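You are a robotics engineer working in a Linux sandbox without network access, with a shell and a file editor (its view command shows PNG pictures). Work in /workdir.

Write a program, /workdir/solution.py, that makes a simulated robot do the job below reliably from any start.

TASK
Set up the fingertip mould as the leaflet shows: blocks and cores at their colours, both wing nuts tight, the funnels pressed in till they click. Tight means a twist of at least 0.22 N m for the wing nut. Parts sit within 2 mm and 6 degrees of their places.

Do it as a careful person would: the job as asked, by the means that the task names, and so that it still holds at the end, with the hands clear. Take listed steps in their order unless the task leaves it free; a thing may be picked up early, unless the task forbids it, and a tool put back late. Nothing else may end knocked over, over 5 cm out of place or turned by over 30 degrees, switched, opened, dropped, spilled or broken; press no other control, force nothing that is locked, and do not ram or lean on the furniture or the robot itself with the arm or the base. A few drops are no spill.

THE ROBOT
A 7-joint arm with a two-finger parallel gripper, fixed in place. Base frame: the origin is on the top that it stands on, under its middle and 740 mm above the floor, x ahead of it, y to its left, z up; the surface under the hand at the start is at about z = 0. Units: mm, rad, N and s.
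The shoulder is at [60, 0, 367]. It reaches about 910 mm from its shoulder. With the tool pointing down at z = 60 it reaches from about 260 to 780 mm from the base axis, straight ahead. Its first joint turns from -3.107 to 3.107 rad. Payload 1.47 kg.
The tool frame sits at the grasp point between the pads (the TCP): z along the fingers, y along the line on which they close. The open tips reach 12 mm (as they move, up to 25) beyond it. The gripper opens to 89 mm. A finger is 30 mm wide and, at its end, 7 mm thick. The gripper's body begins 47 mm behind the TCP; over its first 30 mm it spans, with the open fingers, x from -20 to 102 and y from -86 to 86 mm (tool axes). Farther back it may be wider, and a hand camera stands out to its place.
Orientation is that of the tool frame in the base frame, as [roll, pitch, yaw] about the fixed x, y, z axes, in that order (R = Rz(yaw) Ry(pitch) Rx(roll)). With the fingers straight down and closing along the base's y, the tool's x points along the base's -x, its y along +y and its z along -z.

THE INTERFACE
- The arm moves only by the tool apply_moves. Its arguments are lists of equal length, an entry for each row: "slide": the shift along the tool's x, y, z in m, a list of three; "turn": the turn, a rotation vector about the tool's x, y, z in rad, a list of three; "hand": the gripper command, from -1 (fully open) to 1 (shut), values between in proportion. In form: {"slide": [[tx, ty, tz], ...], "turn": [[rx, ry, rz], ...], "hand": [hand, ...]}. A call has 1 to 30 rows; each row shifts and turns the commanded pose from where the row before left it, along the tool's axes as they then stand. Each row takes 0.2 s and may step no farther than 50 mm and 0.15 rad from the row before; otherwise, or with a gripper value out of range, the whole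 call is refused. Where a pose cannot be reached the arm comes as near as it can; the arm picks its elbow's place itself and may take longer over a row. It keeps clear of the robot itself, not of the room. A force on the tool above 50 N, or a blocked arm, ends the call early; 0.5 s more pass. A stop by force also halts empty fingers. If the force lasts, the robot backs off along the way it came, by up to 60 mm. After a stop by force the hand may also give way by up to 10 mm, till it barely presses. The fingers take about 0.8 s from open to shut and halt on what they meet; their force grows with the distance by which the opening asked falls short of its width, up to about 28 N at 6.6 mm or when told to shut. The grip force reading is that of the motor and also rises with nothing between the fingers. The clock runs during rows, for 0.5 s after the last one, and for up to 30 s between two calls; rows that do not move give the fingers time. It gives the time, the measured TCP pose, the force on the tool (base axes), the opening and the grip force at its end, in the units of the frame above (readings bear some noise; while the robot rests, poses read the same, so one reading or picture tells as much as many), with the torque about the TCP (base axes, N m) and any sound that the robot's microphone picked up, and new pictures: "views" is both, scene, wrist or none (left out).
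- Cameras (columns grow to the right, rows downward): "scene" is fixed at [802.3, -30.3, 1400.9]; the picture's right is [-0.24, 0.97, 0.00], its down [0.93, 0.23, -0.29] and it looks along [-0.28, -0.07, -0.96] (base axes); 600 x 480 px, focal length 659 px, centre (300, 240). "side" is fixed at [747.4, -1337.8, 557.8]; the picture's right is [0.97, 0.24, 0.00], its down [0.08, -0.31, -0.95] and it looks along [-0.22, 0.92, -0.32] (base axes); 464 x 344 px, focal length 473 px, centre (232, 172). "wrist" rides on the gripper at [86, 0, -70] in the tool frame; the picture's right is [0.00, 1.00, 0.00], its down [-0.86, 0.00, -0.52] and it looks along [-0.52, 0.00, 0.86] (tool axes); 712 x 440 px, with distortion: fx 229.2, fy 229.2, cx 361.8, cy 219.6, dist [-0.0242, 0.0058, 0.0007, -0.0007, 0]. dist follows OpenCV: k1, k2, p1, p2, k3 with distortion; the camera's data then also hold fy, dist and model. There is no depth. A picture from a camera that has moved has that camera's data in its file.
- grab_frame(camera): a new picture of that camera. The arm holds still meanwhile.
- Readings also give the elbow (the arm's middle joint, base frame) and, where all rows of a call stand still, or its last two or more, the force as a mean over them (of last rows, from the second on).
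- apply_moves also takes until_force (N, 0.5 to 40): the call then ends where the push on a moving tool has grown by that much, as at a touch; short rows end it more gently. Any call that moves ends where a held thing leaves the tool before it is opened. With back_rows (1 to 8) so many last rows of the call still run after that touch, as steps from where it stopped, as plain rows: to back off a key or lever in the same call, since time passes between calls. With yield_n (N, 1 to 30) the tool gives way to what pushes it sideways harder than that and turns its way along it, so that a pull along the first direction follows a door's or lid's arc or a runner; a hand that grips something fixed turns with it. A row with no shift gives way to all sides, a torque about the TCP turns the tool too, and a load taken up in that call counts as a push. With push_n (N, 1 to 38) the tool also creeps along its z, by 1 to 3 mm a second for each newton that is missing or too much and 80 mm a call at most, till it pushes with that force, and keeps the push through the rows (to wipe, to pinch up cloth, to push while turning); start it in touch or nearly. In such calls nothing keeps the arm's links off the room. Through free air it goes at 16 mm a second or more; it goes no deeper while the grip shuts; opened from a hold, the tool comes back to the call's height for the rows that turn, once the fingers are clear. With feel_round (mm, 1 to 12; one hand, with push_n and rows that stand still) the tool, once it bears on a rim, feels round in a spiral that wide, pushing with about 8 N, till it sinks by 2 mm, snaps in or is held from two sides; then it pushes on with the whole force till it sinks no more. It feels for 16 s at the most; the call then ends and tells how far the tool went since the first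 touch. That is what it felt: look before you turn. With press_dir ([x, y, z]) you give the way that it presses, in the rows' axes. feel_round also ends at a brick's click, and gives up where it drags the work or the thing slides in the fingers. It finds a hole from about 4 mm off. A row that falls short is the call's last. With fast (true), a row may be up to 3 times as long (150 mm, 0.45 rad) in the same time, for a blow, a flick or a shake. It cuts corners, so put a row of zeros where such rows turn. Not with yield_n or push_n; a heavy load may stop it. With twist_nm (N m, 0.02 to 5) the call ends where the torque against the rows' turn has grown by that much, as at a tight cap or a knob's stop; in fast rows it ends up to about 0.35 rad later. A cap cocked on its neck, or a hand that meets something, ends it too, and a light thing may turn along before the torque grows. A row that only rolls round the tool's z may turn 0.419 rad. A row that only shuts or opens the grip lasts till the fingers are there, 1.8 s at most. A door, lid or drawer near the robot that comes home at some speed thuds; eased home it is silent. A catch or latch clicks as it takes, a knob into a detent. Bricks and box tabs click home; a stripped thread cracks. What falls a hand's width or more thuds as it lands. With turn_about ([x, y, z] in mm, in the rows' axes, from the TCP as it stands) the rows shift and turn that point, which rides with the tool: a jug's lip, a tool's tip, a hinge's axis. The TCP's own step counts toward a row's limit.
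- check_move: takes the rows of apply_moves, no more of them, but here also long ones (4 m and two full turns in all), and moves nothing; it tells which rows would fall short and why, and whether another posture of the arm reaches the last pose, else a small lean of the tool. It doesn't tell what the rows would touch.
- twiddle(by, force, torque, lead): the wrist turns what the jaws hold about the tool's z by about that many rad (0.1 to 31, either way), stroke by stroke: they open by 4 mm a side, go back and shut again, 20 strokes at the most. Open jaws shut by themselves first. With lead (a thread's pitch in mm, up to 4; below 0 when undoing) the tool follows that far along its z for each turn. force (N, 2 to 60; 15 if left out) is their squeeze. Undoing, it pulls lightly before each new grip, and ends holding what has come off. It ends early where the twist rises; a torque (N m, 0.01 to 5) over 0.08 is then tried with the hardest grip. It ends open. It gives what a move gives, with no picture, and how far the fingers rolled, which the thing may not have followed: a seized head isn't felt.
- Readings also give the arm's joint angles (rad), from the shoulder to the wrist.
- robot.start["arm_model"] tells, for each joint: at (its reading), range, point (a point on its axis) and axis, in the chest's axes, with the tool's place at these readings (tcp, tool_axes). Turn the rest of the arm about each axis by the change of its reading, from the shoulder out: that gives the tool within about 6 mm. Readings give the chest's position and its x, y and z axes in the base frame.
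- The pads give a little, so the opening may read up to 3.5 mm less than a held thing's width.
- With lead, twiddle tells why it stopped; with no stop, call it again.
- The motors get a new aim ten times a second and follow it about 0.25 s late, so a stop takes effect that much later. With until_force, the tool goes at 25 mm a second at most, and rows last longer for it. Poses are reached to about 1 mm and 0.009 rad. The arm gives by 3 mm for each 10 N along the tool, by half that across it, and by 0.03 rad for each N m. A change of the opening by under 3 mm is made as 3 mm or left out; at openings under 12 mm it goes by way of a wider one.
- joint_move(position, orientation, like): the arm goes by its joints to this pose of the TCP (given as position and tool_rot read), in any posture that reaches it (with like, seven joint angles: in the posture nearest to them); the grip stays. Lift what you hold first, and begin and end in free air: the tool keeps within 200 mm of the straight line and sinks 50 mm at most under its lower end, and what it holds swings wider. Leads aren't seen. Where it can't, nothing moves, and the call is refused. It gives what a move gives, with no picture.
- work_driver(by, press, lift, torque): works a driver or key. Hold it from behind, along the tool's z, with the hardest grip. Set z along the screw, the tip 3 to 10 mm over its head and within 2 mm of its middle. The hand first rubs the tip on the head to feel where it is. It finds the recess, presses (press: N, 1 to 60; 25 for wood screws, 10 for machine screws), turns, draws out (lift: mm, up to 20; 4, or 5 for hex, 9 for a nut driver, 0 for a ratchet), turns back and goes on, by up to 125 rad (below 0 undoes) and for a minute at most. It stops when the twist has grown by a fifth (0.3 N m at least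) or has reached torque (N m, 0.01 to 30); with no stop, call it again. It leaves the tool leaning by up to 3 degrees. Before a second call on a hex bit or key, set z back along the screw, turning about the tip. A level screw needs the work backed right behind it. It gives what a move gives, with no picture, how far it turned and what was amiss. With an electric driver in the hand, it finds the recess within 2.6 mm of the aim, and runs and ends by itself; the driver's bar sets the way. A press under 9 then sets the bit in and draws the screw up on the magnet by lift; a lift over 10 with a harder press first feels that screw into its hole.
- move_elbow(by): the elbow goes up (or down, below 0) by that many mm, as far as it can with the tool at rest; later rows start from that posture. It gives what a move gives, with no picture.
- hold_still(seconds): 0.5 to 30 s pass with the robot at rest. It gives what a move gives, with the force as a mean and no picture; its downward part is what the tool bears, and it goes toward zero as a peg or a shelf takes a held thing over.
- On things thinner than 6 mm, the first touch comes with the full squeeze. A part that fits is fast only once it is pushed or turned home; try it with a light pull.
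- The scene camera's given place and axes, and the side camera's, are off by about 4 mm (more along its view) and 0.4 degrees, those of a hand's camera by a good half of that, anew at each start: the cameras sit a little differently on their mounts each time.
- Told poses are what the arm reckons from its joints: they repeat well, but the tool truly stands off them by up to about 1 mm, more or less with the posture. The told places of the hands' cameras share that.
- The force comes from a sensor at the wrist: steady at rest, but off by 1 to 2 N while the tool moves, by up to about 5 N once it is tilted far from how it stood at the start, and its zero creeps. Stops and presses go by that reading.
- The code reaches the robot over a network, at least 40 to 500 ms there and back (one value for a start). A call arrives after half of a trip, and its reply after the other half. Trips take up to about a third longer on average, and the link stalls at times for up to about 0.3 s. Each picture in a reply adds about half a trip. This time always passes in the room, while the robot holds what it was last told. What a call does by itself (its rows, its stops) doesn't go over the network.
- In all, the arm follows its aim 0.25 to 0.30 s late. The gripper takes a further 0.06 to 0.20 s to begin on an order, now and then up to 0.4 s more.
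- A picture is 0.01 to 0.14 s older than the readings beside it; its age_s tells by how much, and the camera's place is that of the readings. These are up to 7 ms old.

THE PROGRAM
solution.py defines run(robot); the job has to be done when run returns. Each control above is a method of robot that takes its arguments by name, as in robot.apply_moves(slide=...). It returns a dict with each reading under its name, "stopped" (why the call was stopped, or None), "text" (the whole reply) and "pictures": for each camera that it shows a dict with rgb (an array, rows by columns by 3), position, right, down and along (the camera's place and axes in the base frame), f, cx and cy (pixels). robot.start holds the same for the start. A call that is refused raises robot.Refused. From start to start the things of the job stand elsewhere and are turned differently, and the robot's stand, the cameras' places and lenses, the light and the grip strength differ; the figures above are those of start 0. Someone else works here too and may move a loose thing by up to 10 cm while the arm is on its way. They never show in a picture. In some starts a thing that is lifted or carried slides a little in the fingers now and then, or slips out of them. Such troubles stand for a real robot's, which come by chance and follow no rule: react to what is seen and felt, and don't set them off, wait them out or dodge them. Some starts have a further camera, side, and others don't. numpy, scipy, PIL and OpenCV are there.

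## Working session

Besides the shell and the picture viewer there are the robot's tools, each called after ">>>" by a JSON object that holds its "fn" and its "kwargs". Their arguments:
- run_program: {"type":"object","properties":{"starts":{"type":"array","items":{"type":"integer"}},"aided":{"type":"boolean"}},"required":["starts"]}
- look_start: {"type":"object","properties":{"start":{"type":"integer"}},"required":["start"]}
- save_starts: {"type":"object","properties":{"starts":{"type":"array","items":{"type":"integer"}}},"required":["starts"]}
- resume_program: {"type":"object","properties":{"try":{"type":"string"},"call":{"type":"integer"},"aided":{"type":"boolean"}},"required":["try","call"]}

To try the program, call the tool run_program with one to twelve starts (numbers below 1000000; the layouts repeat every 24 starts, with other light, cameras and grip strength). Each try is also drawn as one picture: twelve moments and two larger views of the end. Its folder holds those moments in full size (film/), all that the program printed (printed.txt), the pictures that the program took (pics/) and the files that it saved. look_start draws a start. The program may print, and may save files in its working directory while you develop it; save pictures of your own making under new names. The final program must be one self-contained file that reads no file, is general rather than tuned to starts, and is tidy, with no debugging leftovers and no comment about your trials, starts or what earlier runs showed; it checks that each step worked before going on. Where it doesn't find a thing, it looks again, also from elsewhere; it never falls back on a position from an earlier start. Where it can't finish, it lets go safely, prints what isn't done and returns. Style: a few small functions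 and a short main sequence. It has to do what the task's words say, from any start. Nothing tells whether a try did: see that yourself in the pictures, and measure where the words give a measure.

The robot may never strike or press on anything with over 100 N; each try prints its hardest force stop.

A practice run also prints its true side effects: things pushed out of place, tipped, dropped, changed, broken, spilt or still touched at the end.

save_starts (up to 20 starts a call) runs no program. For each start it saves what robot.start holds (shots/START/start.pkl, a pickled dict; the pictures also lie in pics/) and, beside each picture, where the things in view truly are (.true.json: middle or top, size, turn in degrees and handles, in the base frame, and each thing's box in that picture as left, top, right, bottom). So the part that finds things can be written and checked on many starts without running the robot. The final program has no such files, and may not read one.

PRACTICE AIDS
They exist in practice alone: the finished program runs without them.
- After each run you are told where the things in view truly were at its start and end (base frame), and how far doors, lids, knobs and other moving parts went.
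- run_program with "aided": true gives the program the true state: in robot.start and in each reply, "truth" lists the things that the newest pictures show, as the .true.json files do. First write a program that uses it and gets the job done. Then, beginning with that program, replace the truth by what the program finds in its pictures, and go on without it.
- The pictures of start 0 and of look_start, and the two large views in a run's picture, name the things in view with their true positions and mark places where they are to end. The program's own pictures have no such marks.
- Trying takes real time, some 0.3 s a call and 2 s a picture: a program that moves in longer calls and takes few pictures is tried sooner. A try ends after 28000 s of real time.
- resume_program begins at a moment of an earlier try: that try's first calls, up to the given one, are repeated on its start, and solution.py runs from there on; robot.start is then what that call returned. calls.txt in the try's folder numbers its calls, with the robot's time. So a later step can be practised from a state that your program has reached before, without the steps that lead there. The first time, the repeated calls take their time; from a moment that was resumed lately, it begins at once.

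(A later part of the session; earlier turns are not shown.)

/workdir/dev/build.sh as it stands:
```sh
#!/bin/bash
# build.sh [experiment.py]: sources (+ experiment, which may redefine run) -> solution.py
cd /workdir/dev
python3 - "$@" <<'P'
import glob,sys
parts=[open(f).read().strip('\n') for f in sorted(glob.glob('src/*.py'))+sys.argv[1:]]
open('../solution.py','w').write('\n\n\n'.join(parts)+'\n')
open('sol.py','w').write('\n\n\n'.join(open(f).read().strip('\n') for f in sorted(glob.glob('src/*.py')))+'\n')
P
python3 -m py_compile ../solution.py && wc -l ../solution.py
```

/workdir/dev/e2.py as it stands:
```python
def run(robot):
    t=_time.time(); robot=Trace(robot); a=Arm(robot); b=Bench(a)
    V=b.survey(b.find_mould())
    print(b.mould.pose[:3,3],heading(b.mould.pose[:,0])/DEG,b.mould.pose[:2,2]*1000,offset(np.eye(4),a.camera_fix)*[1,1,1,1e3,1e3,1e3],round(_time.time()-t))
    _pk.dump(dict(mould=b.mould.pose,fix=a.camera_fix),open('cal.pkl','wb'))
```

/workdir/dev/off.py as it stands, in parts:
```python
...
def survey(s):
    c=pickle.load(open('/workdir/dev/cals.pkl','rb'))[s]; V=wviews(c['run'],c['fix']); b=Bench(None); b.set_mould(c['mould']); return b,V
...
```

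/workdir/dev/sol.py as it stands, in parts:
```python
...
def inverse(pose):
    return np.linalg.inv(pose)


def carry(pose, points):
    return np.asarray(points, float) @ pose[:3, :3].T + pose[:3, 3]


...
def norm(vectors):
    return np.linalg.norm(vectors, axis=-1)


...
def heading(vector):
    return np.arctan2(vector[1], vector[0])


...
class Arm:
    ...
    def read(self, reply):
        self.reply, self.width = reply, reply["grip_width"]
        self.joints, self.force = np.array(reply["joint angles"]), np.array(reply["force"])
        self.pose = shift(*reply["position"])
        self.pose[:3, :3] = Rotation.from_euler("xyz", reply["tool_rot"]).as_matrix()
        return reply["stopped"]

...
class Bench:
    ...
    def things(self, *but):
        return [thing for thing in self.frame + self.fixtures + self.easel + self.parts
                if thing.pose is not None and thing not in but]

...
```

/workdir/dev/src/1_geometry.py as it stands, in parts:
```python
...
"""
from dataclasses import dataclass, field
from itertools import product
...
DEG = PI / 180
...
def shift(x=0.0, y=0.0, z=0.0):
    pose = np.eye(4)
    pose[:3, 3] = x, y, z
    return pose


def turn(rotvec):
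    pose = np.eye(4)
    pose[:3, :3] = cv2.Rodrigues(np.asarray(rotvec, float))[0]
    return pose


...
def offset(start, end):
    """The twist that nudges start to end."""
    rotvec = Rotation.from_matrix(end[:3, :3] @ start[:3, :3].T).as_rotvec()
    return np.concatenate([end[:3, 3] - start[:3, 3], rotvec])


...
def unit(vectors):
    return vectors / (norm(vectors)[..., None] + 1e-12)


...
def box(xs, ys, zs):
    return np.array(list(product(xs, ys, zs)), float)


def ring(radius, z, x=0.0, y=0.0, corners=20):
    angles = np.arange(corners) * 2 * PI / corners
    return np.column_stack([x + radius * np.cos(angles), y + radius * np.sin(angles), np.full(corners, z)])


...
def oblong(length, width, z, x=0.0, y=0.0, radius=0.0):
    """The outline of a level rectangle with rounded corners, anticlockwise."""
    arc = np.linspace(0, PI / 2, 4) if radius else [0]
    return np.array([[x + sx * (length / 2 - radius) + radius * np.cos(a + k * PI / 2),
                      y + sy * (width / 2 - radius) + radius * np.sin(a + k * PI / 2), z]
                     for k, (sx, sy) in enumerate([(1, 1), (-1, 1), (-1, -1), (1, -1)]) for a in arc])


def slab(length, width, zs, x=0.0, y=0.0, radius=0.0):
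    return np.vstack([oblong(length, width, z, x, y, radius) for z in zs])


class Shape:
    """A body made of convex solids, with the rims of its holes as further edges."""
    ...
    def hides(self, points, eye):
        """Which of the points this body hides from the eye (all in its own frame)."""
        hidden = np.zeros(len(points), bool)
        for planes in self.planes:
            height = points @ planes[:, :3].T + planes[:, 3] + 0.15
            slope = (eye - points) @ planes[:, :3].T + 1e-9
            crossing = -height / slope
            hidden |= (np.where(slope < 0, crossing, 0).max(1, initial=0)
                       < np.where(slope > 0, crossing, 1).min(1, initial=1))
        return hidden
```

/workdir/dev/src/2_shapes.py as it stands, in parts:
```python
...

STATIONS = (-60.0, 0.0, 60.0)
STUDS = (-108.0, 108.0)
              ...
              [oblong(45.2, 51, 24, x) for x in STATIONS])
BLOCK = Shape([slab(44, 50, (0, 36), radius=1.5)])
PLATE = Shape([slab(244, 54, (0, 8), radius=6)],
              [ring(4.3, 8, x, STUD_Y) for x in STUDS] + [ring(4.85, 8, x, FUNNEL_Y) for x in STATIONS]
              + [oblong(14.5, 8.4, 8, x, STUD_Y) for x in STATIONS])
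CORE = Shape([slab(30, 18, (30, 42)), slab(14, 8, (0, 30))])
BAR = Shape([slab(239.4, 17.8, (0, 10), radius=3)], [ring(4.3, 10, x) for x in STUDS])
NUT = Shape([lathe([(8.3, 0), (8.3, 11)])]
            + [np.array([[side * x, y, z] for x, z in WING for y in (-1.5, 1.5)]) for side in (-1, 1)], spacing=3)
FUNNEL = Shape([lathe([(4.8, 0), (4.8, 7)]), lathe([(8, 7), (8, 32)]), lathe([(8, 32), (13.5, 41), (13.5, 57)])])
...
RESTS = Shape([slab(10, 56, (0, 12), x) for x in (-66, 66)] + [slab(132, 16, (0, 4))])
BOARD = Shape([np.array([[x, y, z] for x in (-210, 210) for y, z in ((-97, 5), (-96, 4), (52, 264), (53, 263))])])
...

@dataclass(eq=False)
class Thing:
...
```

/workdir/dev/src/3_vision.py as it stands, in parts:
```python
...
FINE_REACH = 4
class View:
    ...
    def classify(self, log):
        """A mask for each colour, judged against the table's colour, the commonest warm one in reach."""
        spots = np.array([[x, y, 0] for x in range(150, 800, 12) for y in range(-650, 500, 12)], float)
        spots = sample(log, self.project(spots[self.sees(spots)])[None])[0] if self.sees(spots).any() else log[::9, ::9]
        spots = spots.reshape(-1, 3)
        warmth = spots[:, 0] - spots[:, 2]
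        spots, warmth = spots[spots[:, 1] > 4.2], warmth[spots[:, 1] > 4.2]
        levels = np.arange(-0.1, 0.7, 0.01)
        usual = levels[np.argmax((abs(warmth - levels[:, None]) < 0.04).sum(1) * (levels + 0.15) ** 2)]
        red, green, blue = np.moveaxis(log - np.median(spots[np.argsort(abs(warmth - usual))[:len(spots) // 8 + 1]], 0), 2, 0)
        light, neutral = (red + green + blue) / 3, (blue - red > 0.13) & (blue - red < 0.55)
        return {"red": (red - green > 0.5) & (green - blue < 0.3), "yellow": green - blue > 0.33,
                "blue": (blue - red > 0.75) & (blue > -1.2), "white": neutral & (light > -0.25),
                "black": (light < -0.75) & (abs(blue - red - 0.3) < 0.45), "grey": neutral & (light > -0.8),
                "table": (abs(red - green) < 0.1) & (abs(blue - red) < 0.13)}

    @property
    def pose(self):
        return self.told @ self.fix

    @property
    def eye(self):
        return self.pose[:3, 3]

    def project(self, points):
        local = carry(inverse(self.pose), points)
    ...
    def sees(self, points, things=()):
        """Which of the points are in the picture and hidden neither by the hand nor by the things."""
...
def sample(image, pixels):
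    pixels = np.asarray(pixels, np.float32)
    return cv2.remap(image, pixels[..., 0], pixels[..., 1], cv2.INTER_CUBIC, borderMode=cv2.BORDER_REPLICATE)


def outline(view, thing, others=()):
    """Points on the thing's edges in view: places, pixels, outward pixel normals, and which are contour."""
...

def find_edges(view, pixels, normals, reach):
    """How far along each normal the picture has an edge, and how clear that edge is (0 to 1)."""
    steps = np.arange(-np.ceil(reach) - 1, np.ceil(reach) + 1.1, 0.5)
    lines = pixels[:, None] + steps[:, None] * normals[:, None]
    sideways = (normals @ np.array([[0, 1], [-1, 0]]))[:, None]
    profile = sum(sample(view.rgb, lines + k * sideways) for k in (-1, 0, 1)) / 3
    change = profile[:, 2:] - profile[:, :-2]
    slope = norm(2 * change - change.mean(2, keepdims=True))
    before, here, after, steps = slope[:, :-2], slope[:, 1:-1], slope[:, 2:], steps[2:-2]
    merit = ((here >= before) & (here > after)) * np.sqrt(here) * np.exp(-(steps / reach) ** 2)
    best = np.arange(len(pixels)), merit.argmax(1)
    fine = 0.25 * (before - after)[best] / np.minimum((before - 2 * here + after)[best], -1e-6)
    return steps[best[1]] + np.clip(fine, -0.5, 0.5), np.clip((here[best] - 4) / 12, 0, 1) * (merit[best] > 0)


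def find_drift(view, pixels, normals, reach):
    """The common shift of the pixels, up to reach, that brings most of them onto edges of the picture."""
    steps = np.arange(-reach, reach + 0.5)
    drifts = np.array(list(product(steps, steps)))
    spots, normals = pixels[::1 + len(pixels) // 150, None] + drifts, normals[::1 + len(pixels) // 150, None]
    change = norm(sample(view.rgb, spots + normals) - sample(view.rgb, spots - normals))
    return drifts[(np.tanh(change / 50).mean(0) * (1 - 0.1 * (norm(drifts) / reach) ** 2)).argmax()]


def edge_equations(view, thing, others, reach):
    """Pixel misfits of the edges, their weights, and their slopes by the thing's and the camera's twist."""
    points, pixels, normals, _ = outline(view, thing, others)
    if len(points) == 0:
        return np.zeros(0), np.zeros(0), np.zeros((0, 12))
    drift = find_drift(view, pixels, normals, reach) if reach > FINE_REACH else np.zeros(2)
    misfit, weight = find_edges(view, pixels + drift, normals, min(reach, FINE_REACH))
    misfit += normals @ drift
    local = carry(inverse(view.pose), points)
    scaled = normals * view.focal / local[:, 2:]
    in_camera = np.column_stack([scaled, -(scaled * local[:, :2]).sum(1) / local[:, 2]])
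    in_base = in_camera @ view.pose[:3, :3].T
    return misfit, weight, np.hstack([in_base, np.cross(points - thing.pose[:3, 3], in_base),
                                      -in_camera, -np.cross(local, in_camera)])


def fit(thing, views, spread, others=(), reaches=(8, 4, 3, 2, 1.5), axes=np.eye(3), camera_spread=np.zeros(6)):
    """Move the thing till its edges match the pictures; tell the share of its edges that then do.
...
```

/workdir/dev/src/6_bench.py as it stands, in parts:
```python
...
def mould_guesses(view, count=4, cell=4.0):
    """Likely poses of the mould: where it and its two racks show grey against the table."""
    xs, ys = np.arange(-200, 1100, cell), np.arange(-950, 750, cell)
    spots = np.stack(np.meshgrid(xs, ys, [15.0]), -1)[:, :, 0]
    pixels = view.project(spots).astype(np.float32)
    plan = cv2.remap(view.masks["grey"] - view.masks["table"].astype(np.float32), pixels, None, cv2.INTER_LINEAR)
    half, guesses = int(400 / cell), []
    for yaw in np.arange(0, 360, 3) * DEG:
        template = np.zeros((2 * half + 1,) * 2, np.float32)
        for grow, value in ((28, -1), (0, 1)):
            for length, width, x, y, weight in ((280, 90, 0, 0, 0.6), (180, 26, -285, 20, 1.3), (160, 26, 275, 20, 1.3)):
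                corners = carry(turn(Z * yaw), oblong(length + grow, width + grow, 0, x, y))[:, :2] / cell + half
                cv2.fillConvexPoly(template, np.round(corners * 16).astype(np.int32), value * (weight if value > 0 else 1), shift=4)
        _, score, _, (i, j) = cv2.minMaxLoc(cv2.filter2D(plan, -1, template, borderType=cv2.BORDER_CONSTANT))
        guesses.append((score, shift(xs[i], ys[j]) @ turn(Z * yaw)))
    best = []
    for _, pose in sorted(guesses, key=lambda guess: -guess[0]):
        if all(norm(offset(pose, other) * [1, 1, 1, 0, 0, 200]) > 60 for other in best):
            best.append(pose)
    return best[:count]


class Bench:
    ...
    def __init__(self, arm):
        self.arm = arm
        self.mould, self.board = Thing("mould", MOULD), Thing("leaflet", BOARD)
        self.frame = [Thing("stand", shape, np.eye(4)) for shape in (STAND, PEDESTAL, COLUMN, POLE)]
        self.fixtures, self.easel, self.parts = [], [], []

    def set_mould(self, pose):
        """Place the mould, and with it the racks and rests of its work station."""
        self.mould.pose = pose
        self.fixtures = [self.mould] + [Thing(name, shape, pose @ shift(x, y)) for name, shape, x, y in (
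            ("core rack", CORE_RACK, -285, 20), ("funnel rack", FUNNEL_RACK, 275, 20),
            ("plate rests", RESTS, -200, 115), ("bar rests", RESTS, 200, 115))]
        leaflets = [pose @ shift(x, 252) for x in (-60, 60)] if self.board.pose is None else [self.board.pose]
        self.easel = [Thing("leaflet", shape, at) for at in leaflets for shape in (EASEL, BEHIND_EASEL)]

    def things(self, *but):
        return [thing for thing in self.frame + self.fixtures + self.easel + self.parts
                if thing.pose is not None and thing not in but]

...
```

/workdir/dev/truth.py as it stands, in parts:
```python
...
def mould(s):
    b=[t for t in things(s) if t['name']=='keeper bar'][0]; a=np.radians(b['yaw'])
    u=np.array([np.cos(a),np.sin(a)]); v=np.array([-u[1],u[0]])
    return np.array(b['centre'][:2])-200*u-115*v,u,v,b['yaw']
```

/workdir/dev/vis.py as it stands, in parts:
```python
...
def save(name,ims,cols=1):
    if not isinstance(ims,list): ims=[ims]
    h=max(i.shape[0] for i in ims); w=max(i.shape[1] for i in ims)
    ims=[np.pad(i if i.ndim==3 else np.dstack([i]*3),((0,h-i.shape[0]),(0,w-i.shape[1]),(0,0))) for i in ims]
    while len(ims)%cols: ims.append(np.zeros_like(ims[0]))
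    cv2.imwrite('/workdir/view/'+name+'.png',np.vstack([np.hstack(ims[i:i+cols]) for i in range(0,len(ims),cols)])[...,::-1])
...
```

View /workdir/view/a.png

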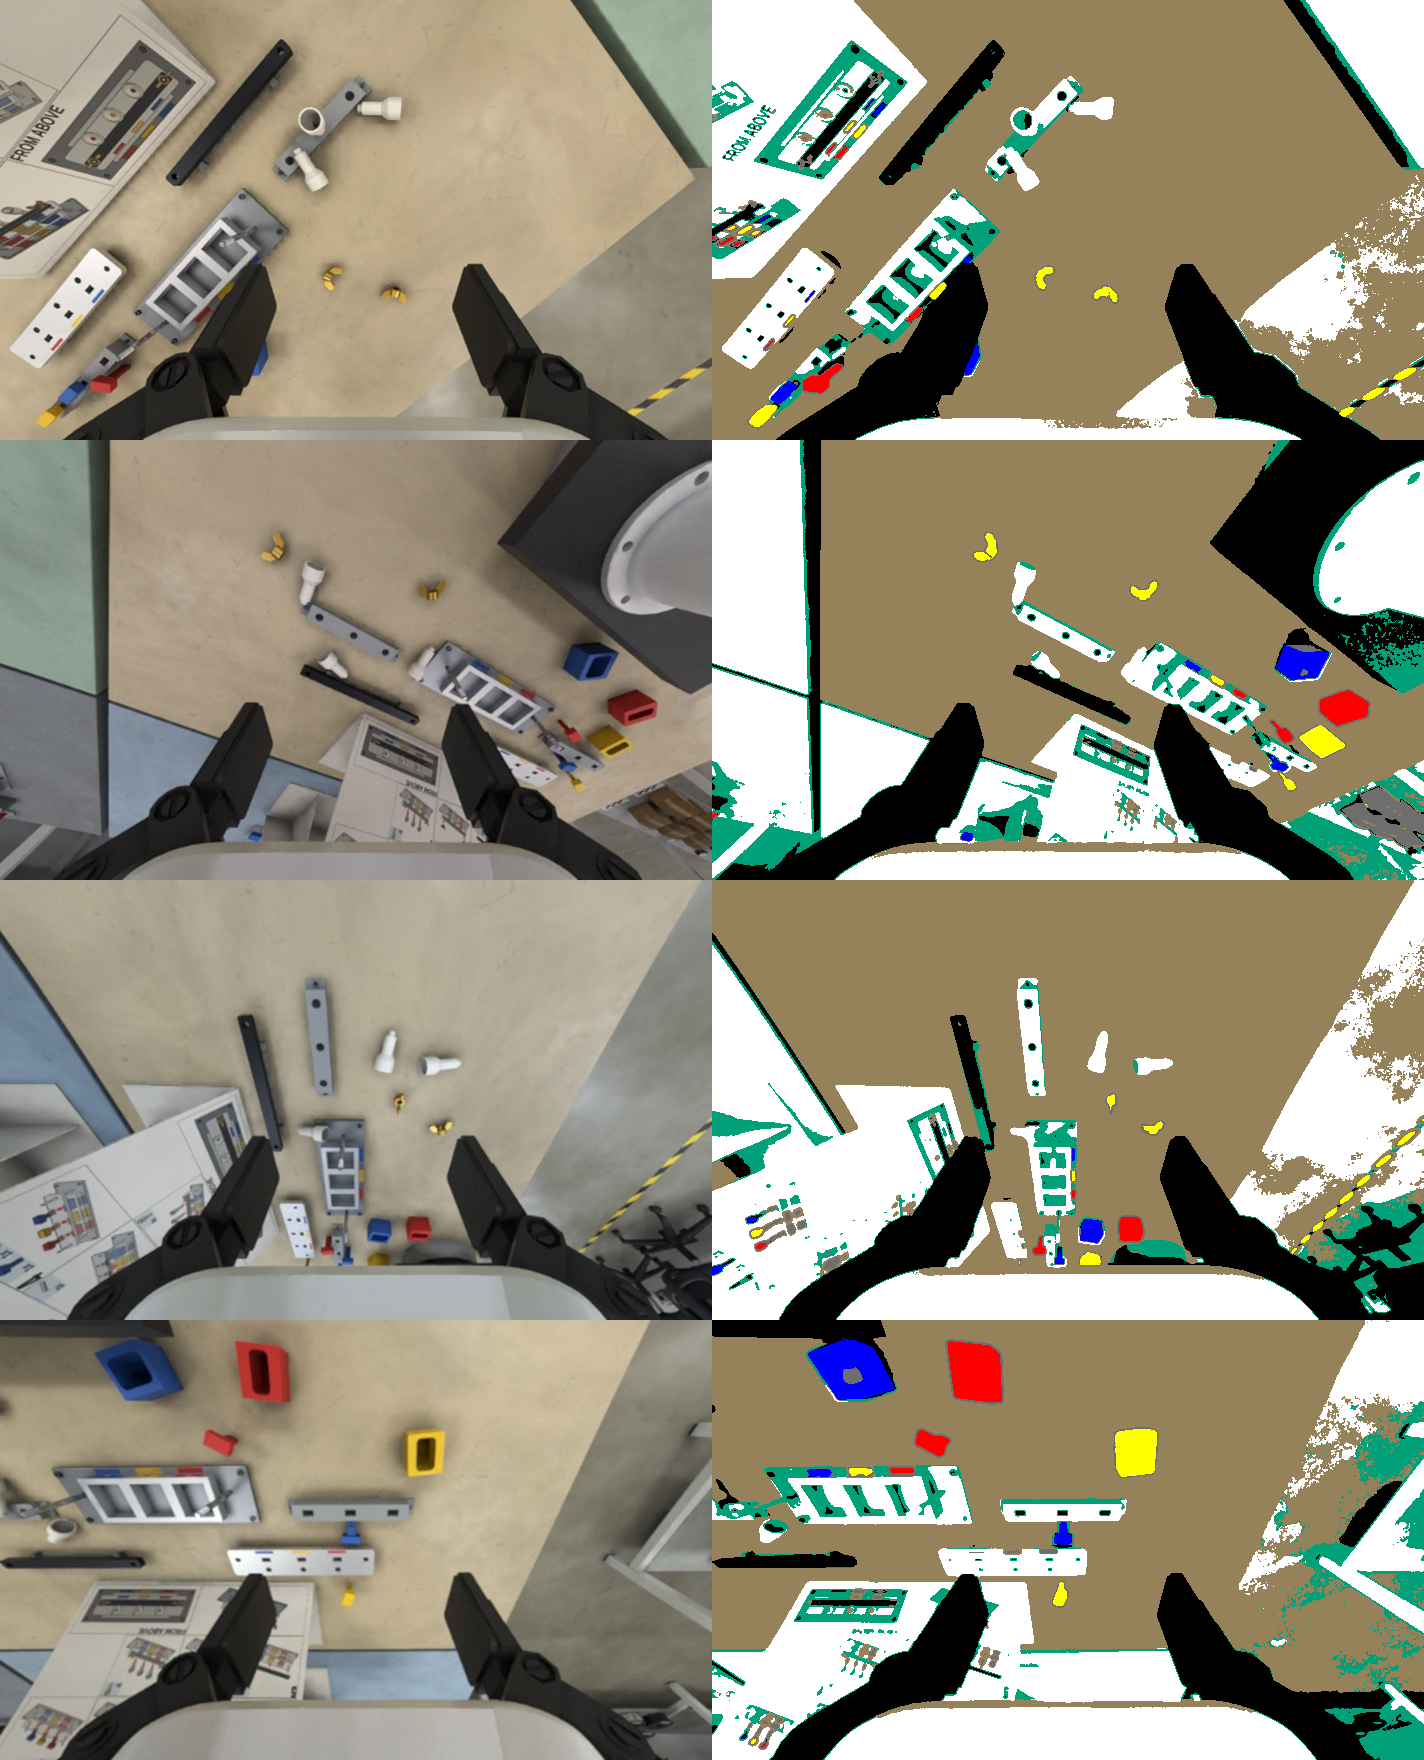

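```bash
cd /workdir/dev; cat > t1.py <<'E'
from off import *
import matplotlib; matplotlib.use('Agg'); import matplotlib.pyplot as plt
E
python3 t1.py 2>&1 | tail -1
python3 - <<'E'
s=open('/workdir/dev/src/3_vision.py').read()
s=s.replace("""        light, neutral =""","""        self.tint = np.dstack([red, green, blue])
        light, neutral =""")
open('/workdir/dev/src/3_vision.py','w').write(s)
E
./build.sh trace.py e2.py
cat > t1.py <<'E'
from off import *
im=np.full((700,1400,3),255,np.uint8)
for s in range(24):
    b,V=survey(s); T=truth.things(s); o,u,vv,yaw=truth.mould(s)
    d=b.mould.pose[:3,3]-[*o,0]
    G={'funnel':np.array([t['centre'] for t in T if 'funnel' in t['name']])+d,
       'rack':carry(b.mould.pose,[[275+x,20+y,14] for x in (-30,30) for y in (-7,7)]+[[-285+x,20+y,26] for x in (-30,30) for y in (-7,7)]),
       'base':carry(b.mould.pose,[[x,y,8] for x in (-125,125) for y in (-20,20)]),
       'frame':carry(b.mould.pose,[[x,y,24] for x in (-30,30) for y in (-15,15)]),
       'plate':carry(b.mould.pose,[[-200+x,115+y,20] for x in (-90,-30,30,90) for y in (0,15)])}
    for k,c in dict(funnel=(255,0,0),rack=(0,0,255),base=(0,180,180),frame=(0,160,0),plate=(200,150,0)).items():
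        for v in V:
            P=G[k][v.sees(G[k],b.frame+b.easel)]; P=P[norm(P-v.eye)<450]
            if not len(P): continue
            for r,g,bl in sample(v.tint,v.project(P)[None])[0]:
                l=(r+g+bl)/3
                cv2.circle(im,(int((bl-r)*1100),int(350-l*400)),2,c,-1)
                cv2.circle(im,(int(1050+(r-g)*1500),int(350+((g-bl)+.2)*1500)),2,c,-1)
for x in np.arange(0,.61,.1): cv2.putText(im,f'{x:.1f}',(int(x*1100),690),0,.4,(0,0,0))
for l in np.arange(-.8,.81,.2): cv2.putText(im,f'{l:.1f}',(0,int(350-l*400)),0,.4,(0,0,0))
vis.save('a',im)
E
python3 t1.py
```

```text
ModuleNotFoundError: No module named 'matplotlib'
739 ../solution.py
```

View /workdir/view/a.png

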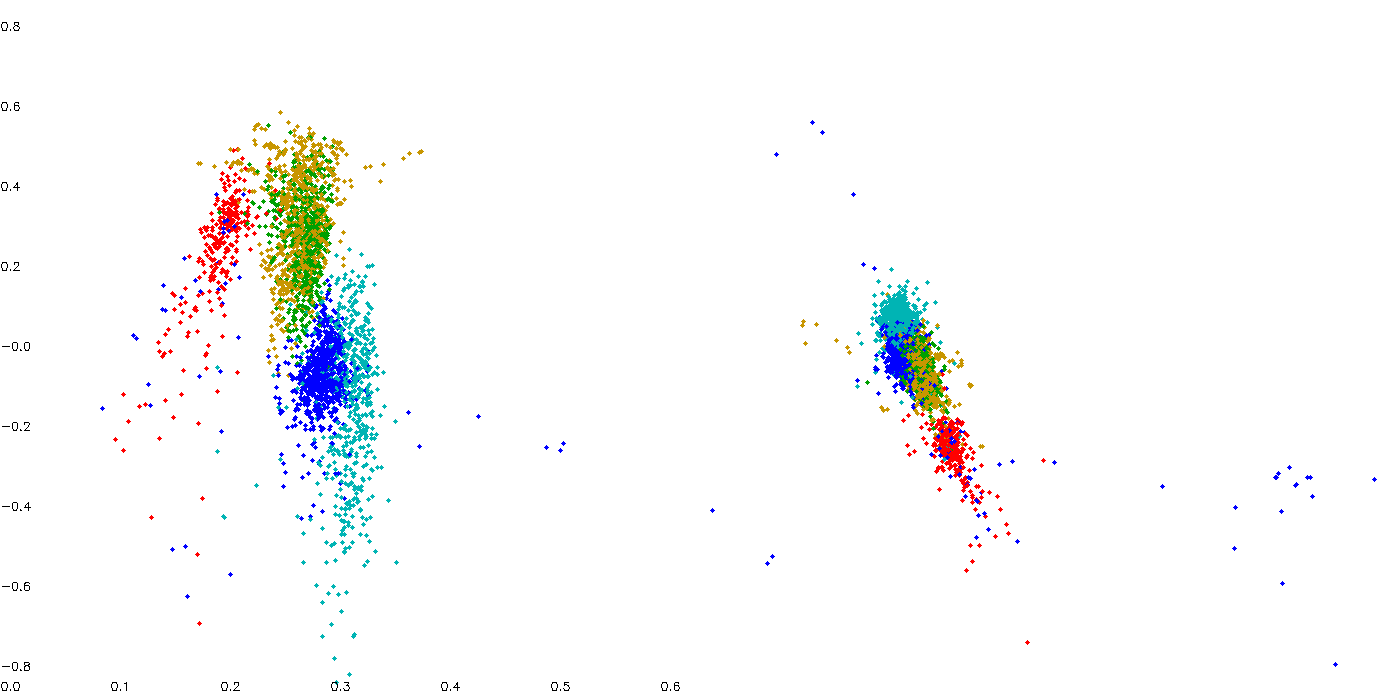

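```bash
cd /workdir/dev
cat > t1.py <<'E'
from off import *
sh=pickle.load(open('/workdir/runs/005_start5/shots.pkl','rb'))
print(type(sh),len(sh)); 
for x in (sh if isinstance(sh,list) else sh.items()): print(type(x), x[0] if isinstance(x,tuple) else list(x.keys())[:12]); 
E
python3 t1.py | head -8; sed -n 1,60p meas.py | head -80
```

```text
<class 'list'> 32
<class 'dict'> ['tag', 'pic', 'p', 'R', 'truth']
<class 'dict'> ['tag', 'pic', 'p', 'R', 'truth']
<class 'dict'> ['tag', 'pic', 'p', 'R', 'truth']
<class 'dict'> ['tag', 'pic', 'p', 'R', 'truth']
<class 'dict'> ['tag', 'pic', 'p', 'R', 'truth']
<class 'dict'> ['tag', 'pic', 'p', 'R', 'truth']
<class 'dict'> ['tag', 'pic', 'p', 'R', 'truth']
"shape measuring by edge bundle adjustment"
from vis import *
from scipy.spatial import ConvexHull
from scipy.spatial.transform import Rotation as Rot
from scipy.optimize import least_squares
def box(x0,x1,y0,y1,z0,z1): return np.array([[x,y,z] for x in (x0,x1) for y in (y0,y1) for z in (z0,z1)],float)
def ring(r,z,c=(0,0),n=24):
    a=np.arange(n)*2*np.pi/n; return np.column_stack([c[0]+r*np.cos(a),c[1]+r*np.sin(a),np.full(n,z)])
def lathe(prof,c=(0,0),n=24): return np.vstack([ring(r,z,c,n) for r,z in prof])
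def rect(cx,cy,w,h,z): return np.array([[cx-w/2,cy-h/2,z],[cx+w/2,cy-h/2,z],[cx+w/2,cy+h/2,z],[cx-w/2,cy+h/2,z]],float)
def rrect(w,h,r,z,n=4):
    return np.array([[sx*(w/2-r)+r*np.cos(a),sy*(h/2-r)+r*np.sin(a),z] for k,(sx,sy) in enumerate(((1,1),(-1,1),(-1,-1),(1,-1))) for a in k*np.pi/2+np.linspace(0,np.pi/2,n)])
def topo(solids,loops):
    E=[];N=[];H=[];o=0
    for s in solids:
        h=ConvexHull(s); H.append(np.unique(h.equations.round(5),axis=0))
        for f,(tri,nb) in enumerate(zip(h.simplices,h.neighbors)):
            for k,g in enumerate(nb):
                if g>f and h.equations[f,:3]@h.equations[g,:3]<0.9999:
                    E.append(np.delete(tri,k)+o); N.append([h.equations[f,:3],h.equations[g,:3]])
        o+=len(s)
    for l in loops:
        n=np.cross(l[1]-l[0],l[2]-l[1]); n/=np.linalg.norm(n)
        for i in range(len(l)): E.append([o+i,o+(i+1)%len(l)]); N.append([n,n])
        o+=len(l)
    return np.array(E),np.array(N),H
def blocked(P,eye,H):
    d=eye-P; out=np.zeros(len(P),bool)
    for h in H:
        a=P@h[:,:3].T+h[:,3]+0.15; b=d@h[:,:3].T
        with np.errstate(all='ignore'): t=-a/b
        lo=np.where(b<0,t,0).max(1); hi=np.where(b>0,t,1).min(1)
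        out|=np.maximum(lo,0)<np.minimum(hi,1)
    return out
def fixcam(c,k):
    c=dict(c); R=camR(c); c['position']=c['position']+R.T@k[:3]
    R=Rot.from_rotvec(np.radians(k[3:6])).as_matrix()@R; c['right'],c['down'],c['along']=R
    if len(k)>6: c['f']=c['f']*(1+k[6]/100); c['fy']=c['fy']*(1+k[6]/100)
    return c
def fingermask(c):
    g=c['rgb'].max(2)<62; g[-40:]=True
    n,l=cv2.connectedComponents(cv2.morphologyEx(g.astype(np.uint8),cv2.MORPH_CLOSE,np.ones((5,5))))
    m=np.zeros(g.shape,np.uint8)
    for poly in ([(60,440),(150,350),(205,340),(215,310),(243,260),(268,260),(282,305),(245,385),(240,415),(490,415),(485,385),(448,305),(462,260),(487,260),(515,310),(525,340),(580,350),(670,440)],): cv2.fillPoly(m,[np.array(poly)],1)
    return cv2.dilate(m,np.ones((9,9)))>0
def samples(c,solids,loops,T,gap=2.5,creases=True):
    V=np.vstack(solids+loops); E,N,H=topo(solids,loops)
    eye=T[:3,:3].T@(c['position']-T[:3,3])
    f=np.einsum('ekj,ej->ek',N,eye-V[E[:,0]])>0
    dot=(N[:,0]*N[:,1]).sum(1)
    use=(f[:,0]!=f[:,1])|(f.all(1)&((dot>0.99995)|((dot<0.5)&creases)))
    E=E[use]; W=V@T[:3,:3].T+T[:3,3]; uv=proj(c,W)
    L=np.linalg.norm(uv[E[:,0]]-uv[E[:,1]],axis=1); n=np.clip(np.round(L/gap),1,60).astype(int)
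    i=np.repeat(np.arange(len(E)),n); t=(np.arange(n.sum())-np.repeat(np.cumsum(n)-n,n)+.5)/n[i]
    a,b=E[i,0],E[i,1]; P=V[a]*(1-t[:,None])+V[b]*t[:,None]
    ok=~blocked(P,eye,H)
    a,b,t=a[ok],b[ok],t[ok]
    Pw=W[a]*(1-t[:,None])+W[b]*t[:,None]; p=proj(c,Pw); d=proj(c,Pw+(W[b]-W[a])*1e-3)-p; d/=np.linalg.norm(d,axis=1)[:,None]+1e-12
    h,w=c['rgb'].shape[:2]; ok=(p[:,0]>6)&(p[:,0]<w-6)&(p[:,1]>6)&(p[:,1]<h-6)&((Pw-c['position'])@c['along']>20)
    q=np.clip(p,0,[w-1,h-1]).astype(int); ok&=~c['mask'][q[:,1],q[:,0]]
```

```bash
cd /workdir/dev; python3 - <<'E'
s=open('src/1_geometry.py').read()
s=s.replace('''        hidden = np.zeros(len(points), bool)
        for planes in self.planes:
            height = points @ planes[:, :3].T + planes[:, 3] + 0.15
            slope = (eye - points) @ planes[:, :3].T + 1e-9
            crossing = -height / slope
            hidden |= (np.where(slope < 0, crossing, 0).max(1, initial=0)
                       < np.where(slope > 0, crossing, 1).min(1, initial=1))
        return hidden''','''        hidden = np.zeros(len(points), bool)
        near = norm(np.cross(unit(points - eye), self.middle - eye)) < self.radius
        for planes in self.planes if near.any() else ():
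            height = points[near] @ planes[:, :3].T + planes[:, 3] + 0.15
            slope = (eye - points[near]) @ planes[:, :3].T + 1e-9
            crossing = -height / slope
            hidden[near] |= np.where(slope < 0, crossing, 0).max(1) < np.where(slope > 0, crossing, 1).min(1)
        return hidden''')
open('src/1_geometry.py','w').write(s)

s=open('src/2_shapes.py').read()
s=s.replace('''BLOCK = Shape([slab(44, 50, (0, 36), radius=1.5)])''','''LABEL = Shape([box((-21, 21), (-46, -33), (7, 23))], spacing=50)
BLOCK = Shape([slab(44, 50, (0, 36), radius=1.5)], [oblong(20, 39, 36, radius=4)])''')
s=s.replace('''

RESTS''','''
RESTS''')
a=s.index('@dataclass(eq=False)')
s=s[:a]+'''def resting(shape, tilt, period=360, lift=0.0):
    """Poses of a shape on the table, tilted about x and y by these degrees, for the headings up to period."""
    pose = turn(np.append(tilt, 0) * DEG) @ shift(*-shape.middle)
    pose = shift(z=lift - carry(pose, shape.corners)[:, 2].min()) @ pose
    return [turn(Z * yaw * DEG) @ pose for yaw in np.arange(0, period, 3 if shape.radius > 100 else 10)]


RESTING = {
    BLOCK: [pose for tilt in ((0, 0), (90, 0), (0, 90), (180, 0)) for pose in resting(BLOCK, tilt, 360 if 90 in tilt else 180)],
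    PLATE: resting(PLATE, (0, 0), lift=12) + resting(PLATE, (180, 0), lift=6),
    CORE: resting(CORE, (0, 0), 180, 2) + resting(CORE, (180, 0), 180) + resting(CORE, (80, 0)) + resting(CORE, (0, 75)),
    BAR: resting(BAR, (0, 0), 180, 12) + resting(BAR, (90, 0), 180),
    NUT: resting(NUT, (0, 0), 180) + resting(NUT, (90, 0)) + resting(NUT, (180, 0), 180),
    FUNNEL: [pose for tilt in (60, 81, 102) for pose in resting(FUNNEL, (tilt, 0))]
    + resting(FUNNEL, (0, 0), 1, 7) + resting(FUNNEL, (180, 0), 1)}


@dataclass(eq=False)
class Thing:
    name: str
    shape: Shape
    pose: np.ndarray = None
    colour: str = None
    placed: bool = False

    @property
    def middle(self):
        return carry(self.pose, self.shape.middle)

    @property
    def cloud(self):
        return carry(self.pose, self.shape.cloud)

    def at(self, pose):
        return replace(self, pose=pose)
'''
open('src/2_shapes.py','w').write(s)
s=open('src/1_geometry.py').read().replace("from dataclasses import dataclass, field","from dataclasses import dataclass, replace")
open('src/1_geometry.py','w').write(s)

s=open('src/3_vision.py').read()
a=s.index('        self.tint ='); b=s.index('    @property\n    def pose')
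s=s[:a]+'''        light, cool = (red + green + blue) / 3, blue - red
        masks = {"red": (red - green > 0.5) & (green - blue < 0.3), "yellow": green - blue > 0.25,
                 "blue": (cool > 0.75) & (blue > -1.9), "black": (light < -0.75) & (abs(cool - 0.3) < 0.45),
                 "cream": (cool > 0.085) & (cool < 0.195 + 0.11 * light) & (light > -0.6),
                 "grey": (cool > 0.13) & (cool < 0.55) & (light > -0.8),
                 "table": (abs(red - green) < 0.1) & (abs(cool) < 0.13)}
        return {colour: mask.astype(np.float32) for colour, mask in masks.items()}

'''+s[b:]
a=s.index('def find_edges'); b=s.index('def find_drift')
s=s[:a]+'''def find_edges(view, pixels, normals, reach, colour, contour):
    """How far along each normal the picture has an edge, and how clear that edge is (0 to 1)."""
    steps = np.arange(-np.ceil(reach) - 1, np.ceil(reach) + 1.1, 0.5)
    lines = pixels[:, None] + steps[:, None] * normals[:, None]
    sideways = (normals @ np.array([[0, 1], [-1, 0]]))[:, None]
    profile = sum(sample(view.rgb, lines + k * sideways) for k in (-1, 0, 1)) / 3
    change = profile[:, 2:] - profile[:, :-2]
    slope = norm(2 * change - change.mean(2, keepdims=True))
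    before, here, after, steps = slope[:, :-2], slope[:, 1:-1], slope[:, 2:], steps[2:-2]
    likeness = np.ones(here.shape)
    if colour:
        inside, outside = (sample(view.masks[colour], lines[:, 2:-2] + k * normals[:, None]).clip(0, 1) for k in (-1.5, 2.5))
        likeness = 0.15 + 0.85 * np.where(contour[:, None], inside * (1 - 0.5 * outside), np.maximum(inside, outside))
    merit = ((here >= before) & (here > after)) * np.sqrt(here) * likeness * np.exp(-(steps / reach) ** 2)
    best = np.arange(len(pixels)), merit.argmax(1)
    fine = 0.25 * (before - after)[best] / np.minimum((before - 2 * here + after)[best], -1e-6)
    return steps[best[1]] + np.clip(fine, -0.5, 0.5), np.clip((here[best] - 4) / 12, 0, 1) * likeness[best] * (merit[best] > 0)


'''+s[b:]
s=s.replace("points, pixels, normals, _ = outline(view, thing, others)","points, pixels, normals, contour = outline(view, thing, others)")
s=s.replace("min(reach, FINE_REACH))\n    misfit +=","min(reach, FINE_REACH), thing.colour, contour)\n    misfit +=")
s+='''

def evidence(view, spots, colour, things):
    """For a grid of spots: 1 where the view shows the colour, -1 where it shows another, 0 where it cannot tell."""
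    value = 2 * sample(view.masks[colour], view.project(spots)).clip(0, 1).ravel() - 1
    rays = spots.reshape(-1, 3) - view.eye
    below = view.eye - rays * view.eye[2] / rays[:, 2:]
    value *= view.sees(below, [thing for thing in things if thing.colour in (colour, "any")])
    value[value < 0] *= 0.3 + 0.7 * view.sees(below[value < 0], things)
    return value.reshape(spots.shape[:2])


def level_grid(centre, half_x, half_y, cell):
    """A grid of spots at the usual height of parts on the table."""
    xs, ys = (middle + cell * np.arange(-(half // cell), half // cell + 1) for middle, half in zip(centre, (half_x, half_y)))
    return np.stack(np.meshgrid(xs, ys, [12.0]), -1)[:, :, 0]


def blobs(part, views, things, spots):
    """The spots of a grid where the views agree on a patch of the part's colour, the best first."""
    cell = norm(spots[0, 0] - spots[0, 1])
    plans = np.array([evidence(view, spots, part.colour, things) for view in views])
    weights = np.array([norm(spots - view.eye) ** -2 for view in views]) * 400 ** 2
    plan = ((plans * weights).sum(0) / ((abs(plans) * weights).sum(0) + 0.3)).astype(np.float32)
    size = np.ptp(part.shape.corners, axis=0).prod() ** (1 / 3) / cell
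    merit = cv2.GaussianBlur(plan, (0, 0), 0.25 * size) - 0.7 * cv2.GaussianBlur(plan, (0, 0), 1.2 * size)
    peaks = (merit == cv2.dilate(merit, np.ones((7, 7)))) & (merit > 0.1) & (cv2.GaussianBlur(plan, (0, 0), 1) > -0.3)
    return spots[peaks][np.argsort(-merit[peaks])]


def silhouette(thing, eye, spots):
    """A template on the grid: positive where the eye sees the thing, negative just around it."""
    cell, mask = norm(spots[0, 0] - spots[0, 1]), np.zeros(spots.shape[:2], np.uint8)
    for solid in thing.shape.solids:
        rays = carry(thing.pose, solid) - eye
        flat = (eye + rays * (spots[0, 0, 2] - eye[2]) / rays[:, 2:] - spots[0, 0])[:, :2] / cell
        cv2.fillConvexPoly(mask, cv2.convexHull(np.round(flat * 16).astype(np.int32)), 255, cv2.LINE_AA, 4)
    inner = np.maximum(0, mask.astype(np.float32) / 128 - 1)
    around = cv2.dilate(inner, np.ones((5, 5))) - inner
    return 0.65 * inner / (inner.sum() + 1) - 0.35 * around / (around.sum() + 1)


def match(part, views, things, spot, count=5):
    """The resting poses near a spot whose silhouettes suit the views best, each with its merit."""
    radius = part.shape.radius
    cell, half, slack = min(3.0, radius / 15), radius + 15, 0.3 * radius + 15 if radius < 100 else radius
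    spots, window = level_grid(spot, half + slack, half + slack, cell), level_grid(spot, half, half, cell)
    plans = cv2.merge([evidence(view, spots, part.colour, things) for view in views])
    found = []
    for rest in RESTING[part.shape]:
        there = part.at(shift(*spot[:2]) @ rest)
        merits = cv2.matchTemplate(plans, cv2.merge([silhouette(there, view.eye, window) for view in views]), cv2.TM_CCORR)
        _, merit, _, (i, j) = cv2.minMaxLoc(merits)
        found.append((merit / len(views), shift(*(spots[j, i] - window[0, 0])) @ there.pose))
    best = []
    for merit, pose in sorted(found, key=lambda guess: -guess[0]):
        if len(best) < count and all(norm(offset(pose, other)[3:]) > 19 * DEG for _, other in best):
            best.append((merit, pose))
    return best


def views_of(spot, views, things, count=4):
    """The nearest of the views that look down on a spot with nothing large in the way."""
    around = spot + ring(14, 0, corners=6)
    costs = [norm(spot - view.eye) / (view.sees(around, things).mean() ** 2 + 1e-9) for view in views]
    return [views[i] for i in np.argsort(costs) if costs[i] < 900 and unit(views[i].eye - spot)[2] > 0.45][:count]


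def locate(part, views, things, spots):
    """The pose of a part that lies somewhere on the grid of spots, or None."""
    screens, found = [thing for thing in things if thing.shape.radius > 150], []
    for spot in blobs(part, views, things, spots)[:3]:
        near = views_of(spot, views, screens)
        guesses = match(part, near, things, spot) if near else []
        for merit, pose in guesses:
            if merit > max(0.3, guesses[0][0] - 0.12):
                there = part.at(pose)
                share = fit(there, near, [5, 5, 3, 0.12, 0.12, 0.12], things, (4, 3, 2, 2, 1.5, 1.5))
                found.append((share + merit, there.pose))
                DEBUG.append((part.name, spot, round(merit,2), round(share,2), pose, there.pose))
        if found and max(found, key=lambda guess: guess[0])[0] > 1.4:
            break
    merit, pose = max(found, key=lambda guess: guess[0], default=(0, None))
    DEBUG.append(merit)
    return pose if merit > 0.85 else None
DEBUG=[]
'''
s=s.replace('view.masks["table"].astype(np.float32)','view.masks["table"]')
open('src/3_vision.py','w').write(s)

s=open('src/6_bench.py').read()
s=s.replace('view.masks["table"].astype(np.float32)','view.masks["table"]')
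s=s.replace('''Thing("leaflet", BOARD)''','''Thing("leaflet", BOARD)''')
s=s.replace('''[Thing("stand", shape, np.eye(4)) for''','''[Thing("stand", shape, np.eye(4), "any") for''')
s=s.replace('''[Thing("leaflet", shape, at) for''','''[Thing("leaflet", shape, at, "any") for''')
s=s.replace('''        self.fixtures, self.easel, self.parts = [], [], []
''','''        self.fixtures, self.easel, self.labels = [], [], []
        self.blocks = [Thing(f"{colour} block", BLOCK, colour=colour) for colour in COLOURS]
        self.cores = [Thing(f"{colour} core", CORE, colour=colour) for colour in COLOURS]
        self.plate, self.bar = Thing("core plate", PLATE, colour="grey"), Thing("keeper bar", BAR, colour="black")
        self.nuts = [Thing("wing nut", NUT, colour="yellow") for _ in STUDS]
        self.funnels = [Thing("funnel", FUNNEL, colour="cream") for _ in STATIONS]
        self.parts = [self.plate, self.bar, *self.blocks, *self.cores, *self.nuts, *self.funnels]
''')
s=s.replace('''self.frame + self.fixtures + self.easel + self.parts''','''self.frame + self.fixtures + self.labels + self.easel + self.parts''')
open('src/6_bench.py','w').write(s)
s=open('src/2_shapes.py').read().replace('STATIONS = (-60.0','COLOURS = ("red", "yellow", "blue")\nSTATIONS = (-60.0')
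open('src/2_shapes.py','w').write(s)
E
./build.sh trace.py e2.py
cat > t2.py <<'E'
from off import *
import time, sol
from multiprocessing import Pool
cv2.setNumThreads(1)
def one(s):
    b,V=survey(s); T=truth.things(s); o,u,vv,yaw=truth.mould(s); d=b.mould.pose[:3,3]-[*o,0]; t0=time.time()
    lf=[t for t in T if t['name']=='leaflet']
    b.labels=[Thing('label',LABEL,b.mould.pose@shift(x),c) for x,c in zip(STATIONS,COLOURS)]
    for p,x in ((b.plate,-200),(b.bar,200)):
        p.pose=b.mould.pose@shift(x,115,12); q=fit(p,views_of(p.middle,V,b.frame),[6,6,1,.005,.005,.04],b.frame+[b.mould])
    spots=carry(b.mould.pose,level_grid((0,0),560,340,4)); spots[...,2]=12
    out=f'{s}:'
    for p in b.parts:
        sol.DEBUG.clear()
        if p.pose is None: p.pose=locate(p,V,b.things(),spots)
        m=sol.DEBUG[-1] if sol.DEBUG else 0
        if p.pose is None: out+=f' [{p.name} NONE {m:.2f}]'; continue
        C=np.array([t['centre'] for t in T if p.name.split()[-1] in t['name']])+d
        e=norm(C-p.middle).min(); out+=f' {p.name.split()[-1][:2]}{e:.0f}/{np.degrees(np.arccos(p.pose[2,2])):.0f}/{m:.1f}'+('!!' if e>3.5 else '')
    print(out,round(time.time()-t0),flush=True)
    return s,[p.pose for p in b.parts]
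if __name__=='__main__':
    S=[int(a) for a in sys.argv[1:]] or range(24)
    R=dict(Pool(2).map(one,S,1))
    if len(R)==24: pickle.dump(R,open('found.pkl','wb'))
E
OMP_NUM_THREADS=1 OPENBLAS_NUM_THREADS=1 python3 t2.py 0 9 15 20
```

```text
858 ../solution.py
9: pl1/0/0.0 ba0/0/0.0 bl1/1/1.5 bl1/179/1.7 bl0/180/1.6 co1/2/1.4 co1/1/1.7 co0/1/1.4 nu1/91/1.5 nu0/88/1.6 fu1/81/1.4 fu0/84/1.5 fu1/81/1.3 18
0: pl1/0/0.0 ba0/0/0.0 bl1/179/1.7 bl1/178/1.9 bl1/180/1.6 co1/1/1.4 co2/4/1.4 co2/3/1.5 nu1/89/1.5 nu1/90/1.4 fu1/81/1.4 fu1/103/1.4 fu1/0/1.0 19
15: pl0/0/0.0 ba1/0/0.0 bl1/0/1.7 bl2/178/1.8 bl1/179/1.6 co1/2/1.3 co1/1/1.5 co1/1/1.2 nu0/1/1.5 nu1/87/1.2 fu1/81/1.5 fu1/81/1.4 fu1/68/1.2 19
20: pl1/1/0.0 ba0/0/0.0 bl1/179/1.7 bl2/178/1.8 bl1/179/1.6 co1/2/1.3 [yellow core NONE 0.58] co1/79/1.3 nu1/90/1.5 nu1/90/1.6 fu2/81/1.5 fu2/80/1.3 fu1/103/1.2 19
```

```bash
cd /workdir/dev; cat > t1.py <<'E'
from off import *
import time
from multiprocessing import Pool
cv2.setNumThreads(1)
def one(s):
    b,V=survey(s); T=truth.things(s); o,u,vv,yaw=truth.mould(s); d=b.mould.pose[:3,3]-[*o,0]; t0=time.time()
    lf=[carry(inverse(b.mould.pose),np.array(t['centre'])+d) for t in T if t['name']=='leaflet']
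    R=[]
    for x in range(-60,61,15):
        t=Thing('l',BOARD,b.mould.pose@shift(x,267),'grey')
        q=fit(t,V,[8,10,1,0.001,0.001,0.05],b.frame,(10,6,4,3,2))
        R.append((round(q,2),(inverse(b.mould.pose)@t.pose)))
    R.sort(key=lambda r:-r[0])
    print(s,[(q,p[:2,3].round().tolist(),round(heading(p[:,0])/DEG)) for q,p in R[:3]],[l[:2].round().tolist() for l in lf][:1],round(time.time()-t0,1),flush=True)
Pool(2).map(one,range(24),1)
E
export OMP_NUM_THREADS=1 OPENBLAS_NUM_THREADS=1; python3 t1.py
```

```text
0 [(0.82, [17.0, 268.0], -3), (0.65, [28.0, 268.0], -3), (0.6, [23.0, 265.0], -3)] [] 0.7
1 [(0.54, [-69.0, 266.0], -1), (0.53, [33.0, 267.0], -1), (0.5, [14.0, 267.0], -1)] [] 0.8
2 [(0.94, [64.0, 277.0], 0), (0.75, [56.0, 277.0], 0), (0.59, [34.0, 277.0], 0)] [] 0.7
3 [(0.88, [-32.0, 265.0], 1), (0.88, [-32.0, 265.0], 1), (0.88, [-32.0, 265.0], 1)] [] 0.7
5 [(0.87, [-28.0, 268.0], -2), (0.87, [-28.0, 268.0], -2), (0.87, [-28.0, 268.0], -2)] [[-29.0, 268.0]] 0.7
4 [(0.87, [23.0, 271.0], -2), (0.65, [32.0, 270.0], -2), (0.62, [33.0, 270.0], -2)] [[22.0, 270.0]] 0.9
6 [(0.92, [25.0, 277.0], 0), (0.91, [25.0, 277.0], 0), (0.91, [25.0, 277.0], 0)] [[24.0, 276.0]] 0.7
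7 [(0.85, [24.0, 270.0], 1), (0.85, [24.0, 270.0], 1), (0.85, [24.0, 270.0], 1)] [] 0.8
8 [(0.9, [10.0, 272.0], -1), (0.9, [10.0, 272.0], -1), (0.73, [18.0, 272.0], -1)] [] 0.8
9 [(0.9, [-30.0, 266.0], -3), (0.9, [-30.0, 266.0], -3), (0.9, [-30.0, 266.0], -3)] [[-30.0, 266.0]] 0.8
10 [(0.88, [17.0, 271.0], -1), (0.88, [17.0, 271.0], -1), (0.64, [27.0, 271.0], -1)] [[17.0, 270.0]] 0.7
11 [(0.88, [-16.0, 274.0], 0), (0.87, [-16.0, 274.0], 0), (0.87, [-16.0, 274.0], 0)] [] 0.8
12 [(0.88, [-29.0, 269.0], 2), (0.88, [-29.0, 269.0], 2), (0.66, [-20.0, 269.0], 2)] [[-29.0, 268.0]] 0.8
13 [(0.79, [-2.0, 260.0], -2), (0.79, [-2.0, 260.0], -2), (0.78, [-2.0, 260.0], -2)] [[-2.0, 260.0]] 0.9
14 [(0.75, [7.0, 258.0], 1), (0.75, [7.0, 258.0], 1), (0.53, [16.0, 259.0], 1)] [[7.0, 258.0]] 0.7
15 [(0.83, [-4.0, 264.0], -2), (0.83, [-4.0, 264.0], -2), (0.59, [7.0, 263.0], -2)] [[-4.0, 264.0]] 0.8
16 [(0.85, [8.0, 271.0], 1), (0.84, [8.0, 271.0], 1), (0.59, [17.0, 271.0], 1)] [] 0.7
17 [(0.86, [-11.0, 266.0], -1), (0.6, [-2.0, 265.0], -1), (0.54, [-29.0, 266.0], -1)] [] 0.7
18 [(0.85, [-47.0, 274.0], 0), (0.85, [-47.0, 274.0], 0), (0.6, [-41.0, 272.0], 0)] [[-48.0, 273.0]] 0.9
19 [(0.85, [-38.0, 264.0], 3), (0.85, [-38.0, 264.0], 3), (0.61, [-29.0, 264.0], 3)] [] 0.7
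20 [(0.85, [-1.0, 266.0], -1), (0.85, [-1.0, 266.0], -1), (0.85, [-1.0, 266.0], -1)] [[-1.0, 266.0]] 0.7
21 [(0.93, [-52.0, 266.0], 1), (0.93, [-52.0, 266.0], 1), (0.93, [-52.0, 266.0], 1)] [[-52.0, 267.0]] 0.7
22 [(0.88, [15.0, 264.0], -1), (0.88, [15.0, 264.0], -1), (0.88, [15.0, 264.0], -1)] [[16.0, 264.0]] 0.7
23 [(0.89, [41.0, 264.0], -2), (0.89, [41.0, 264.0], -2), (0.66, [33.0, 264.0], -2)] [[42.0, 264.0]] 0.7
```

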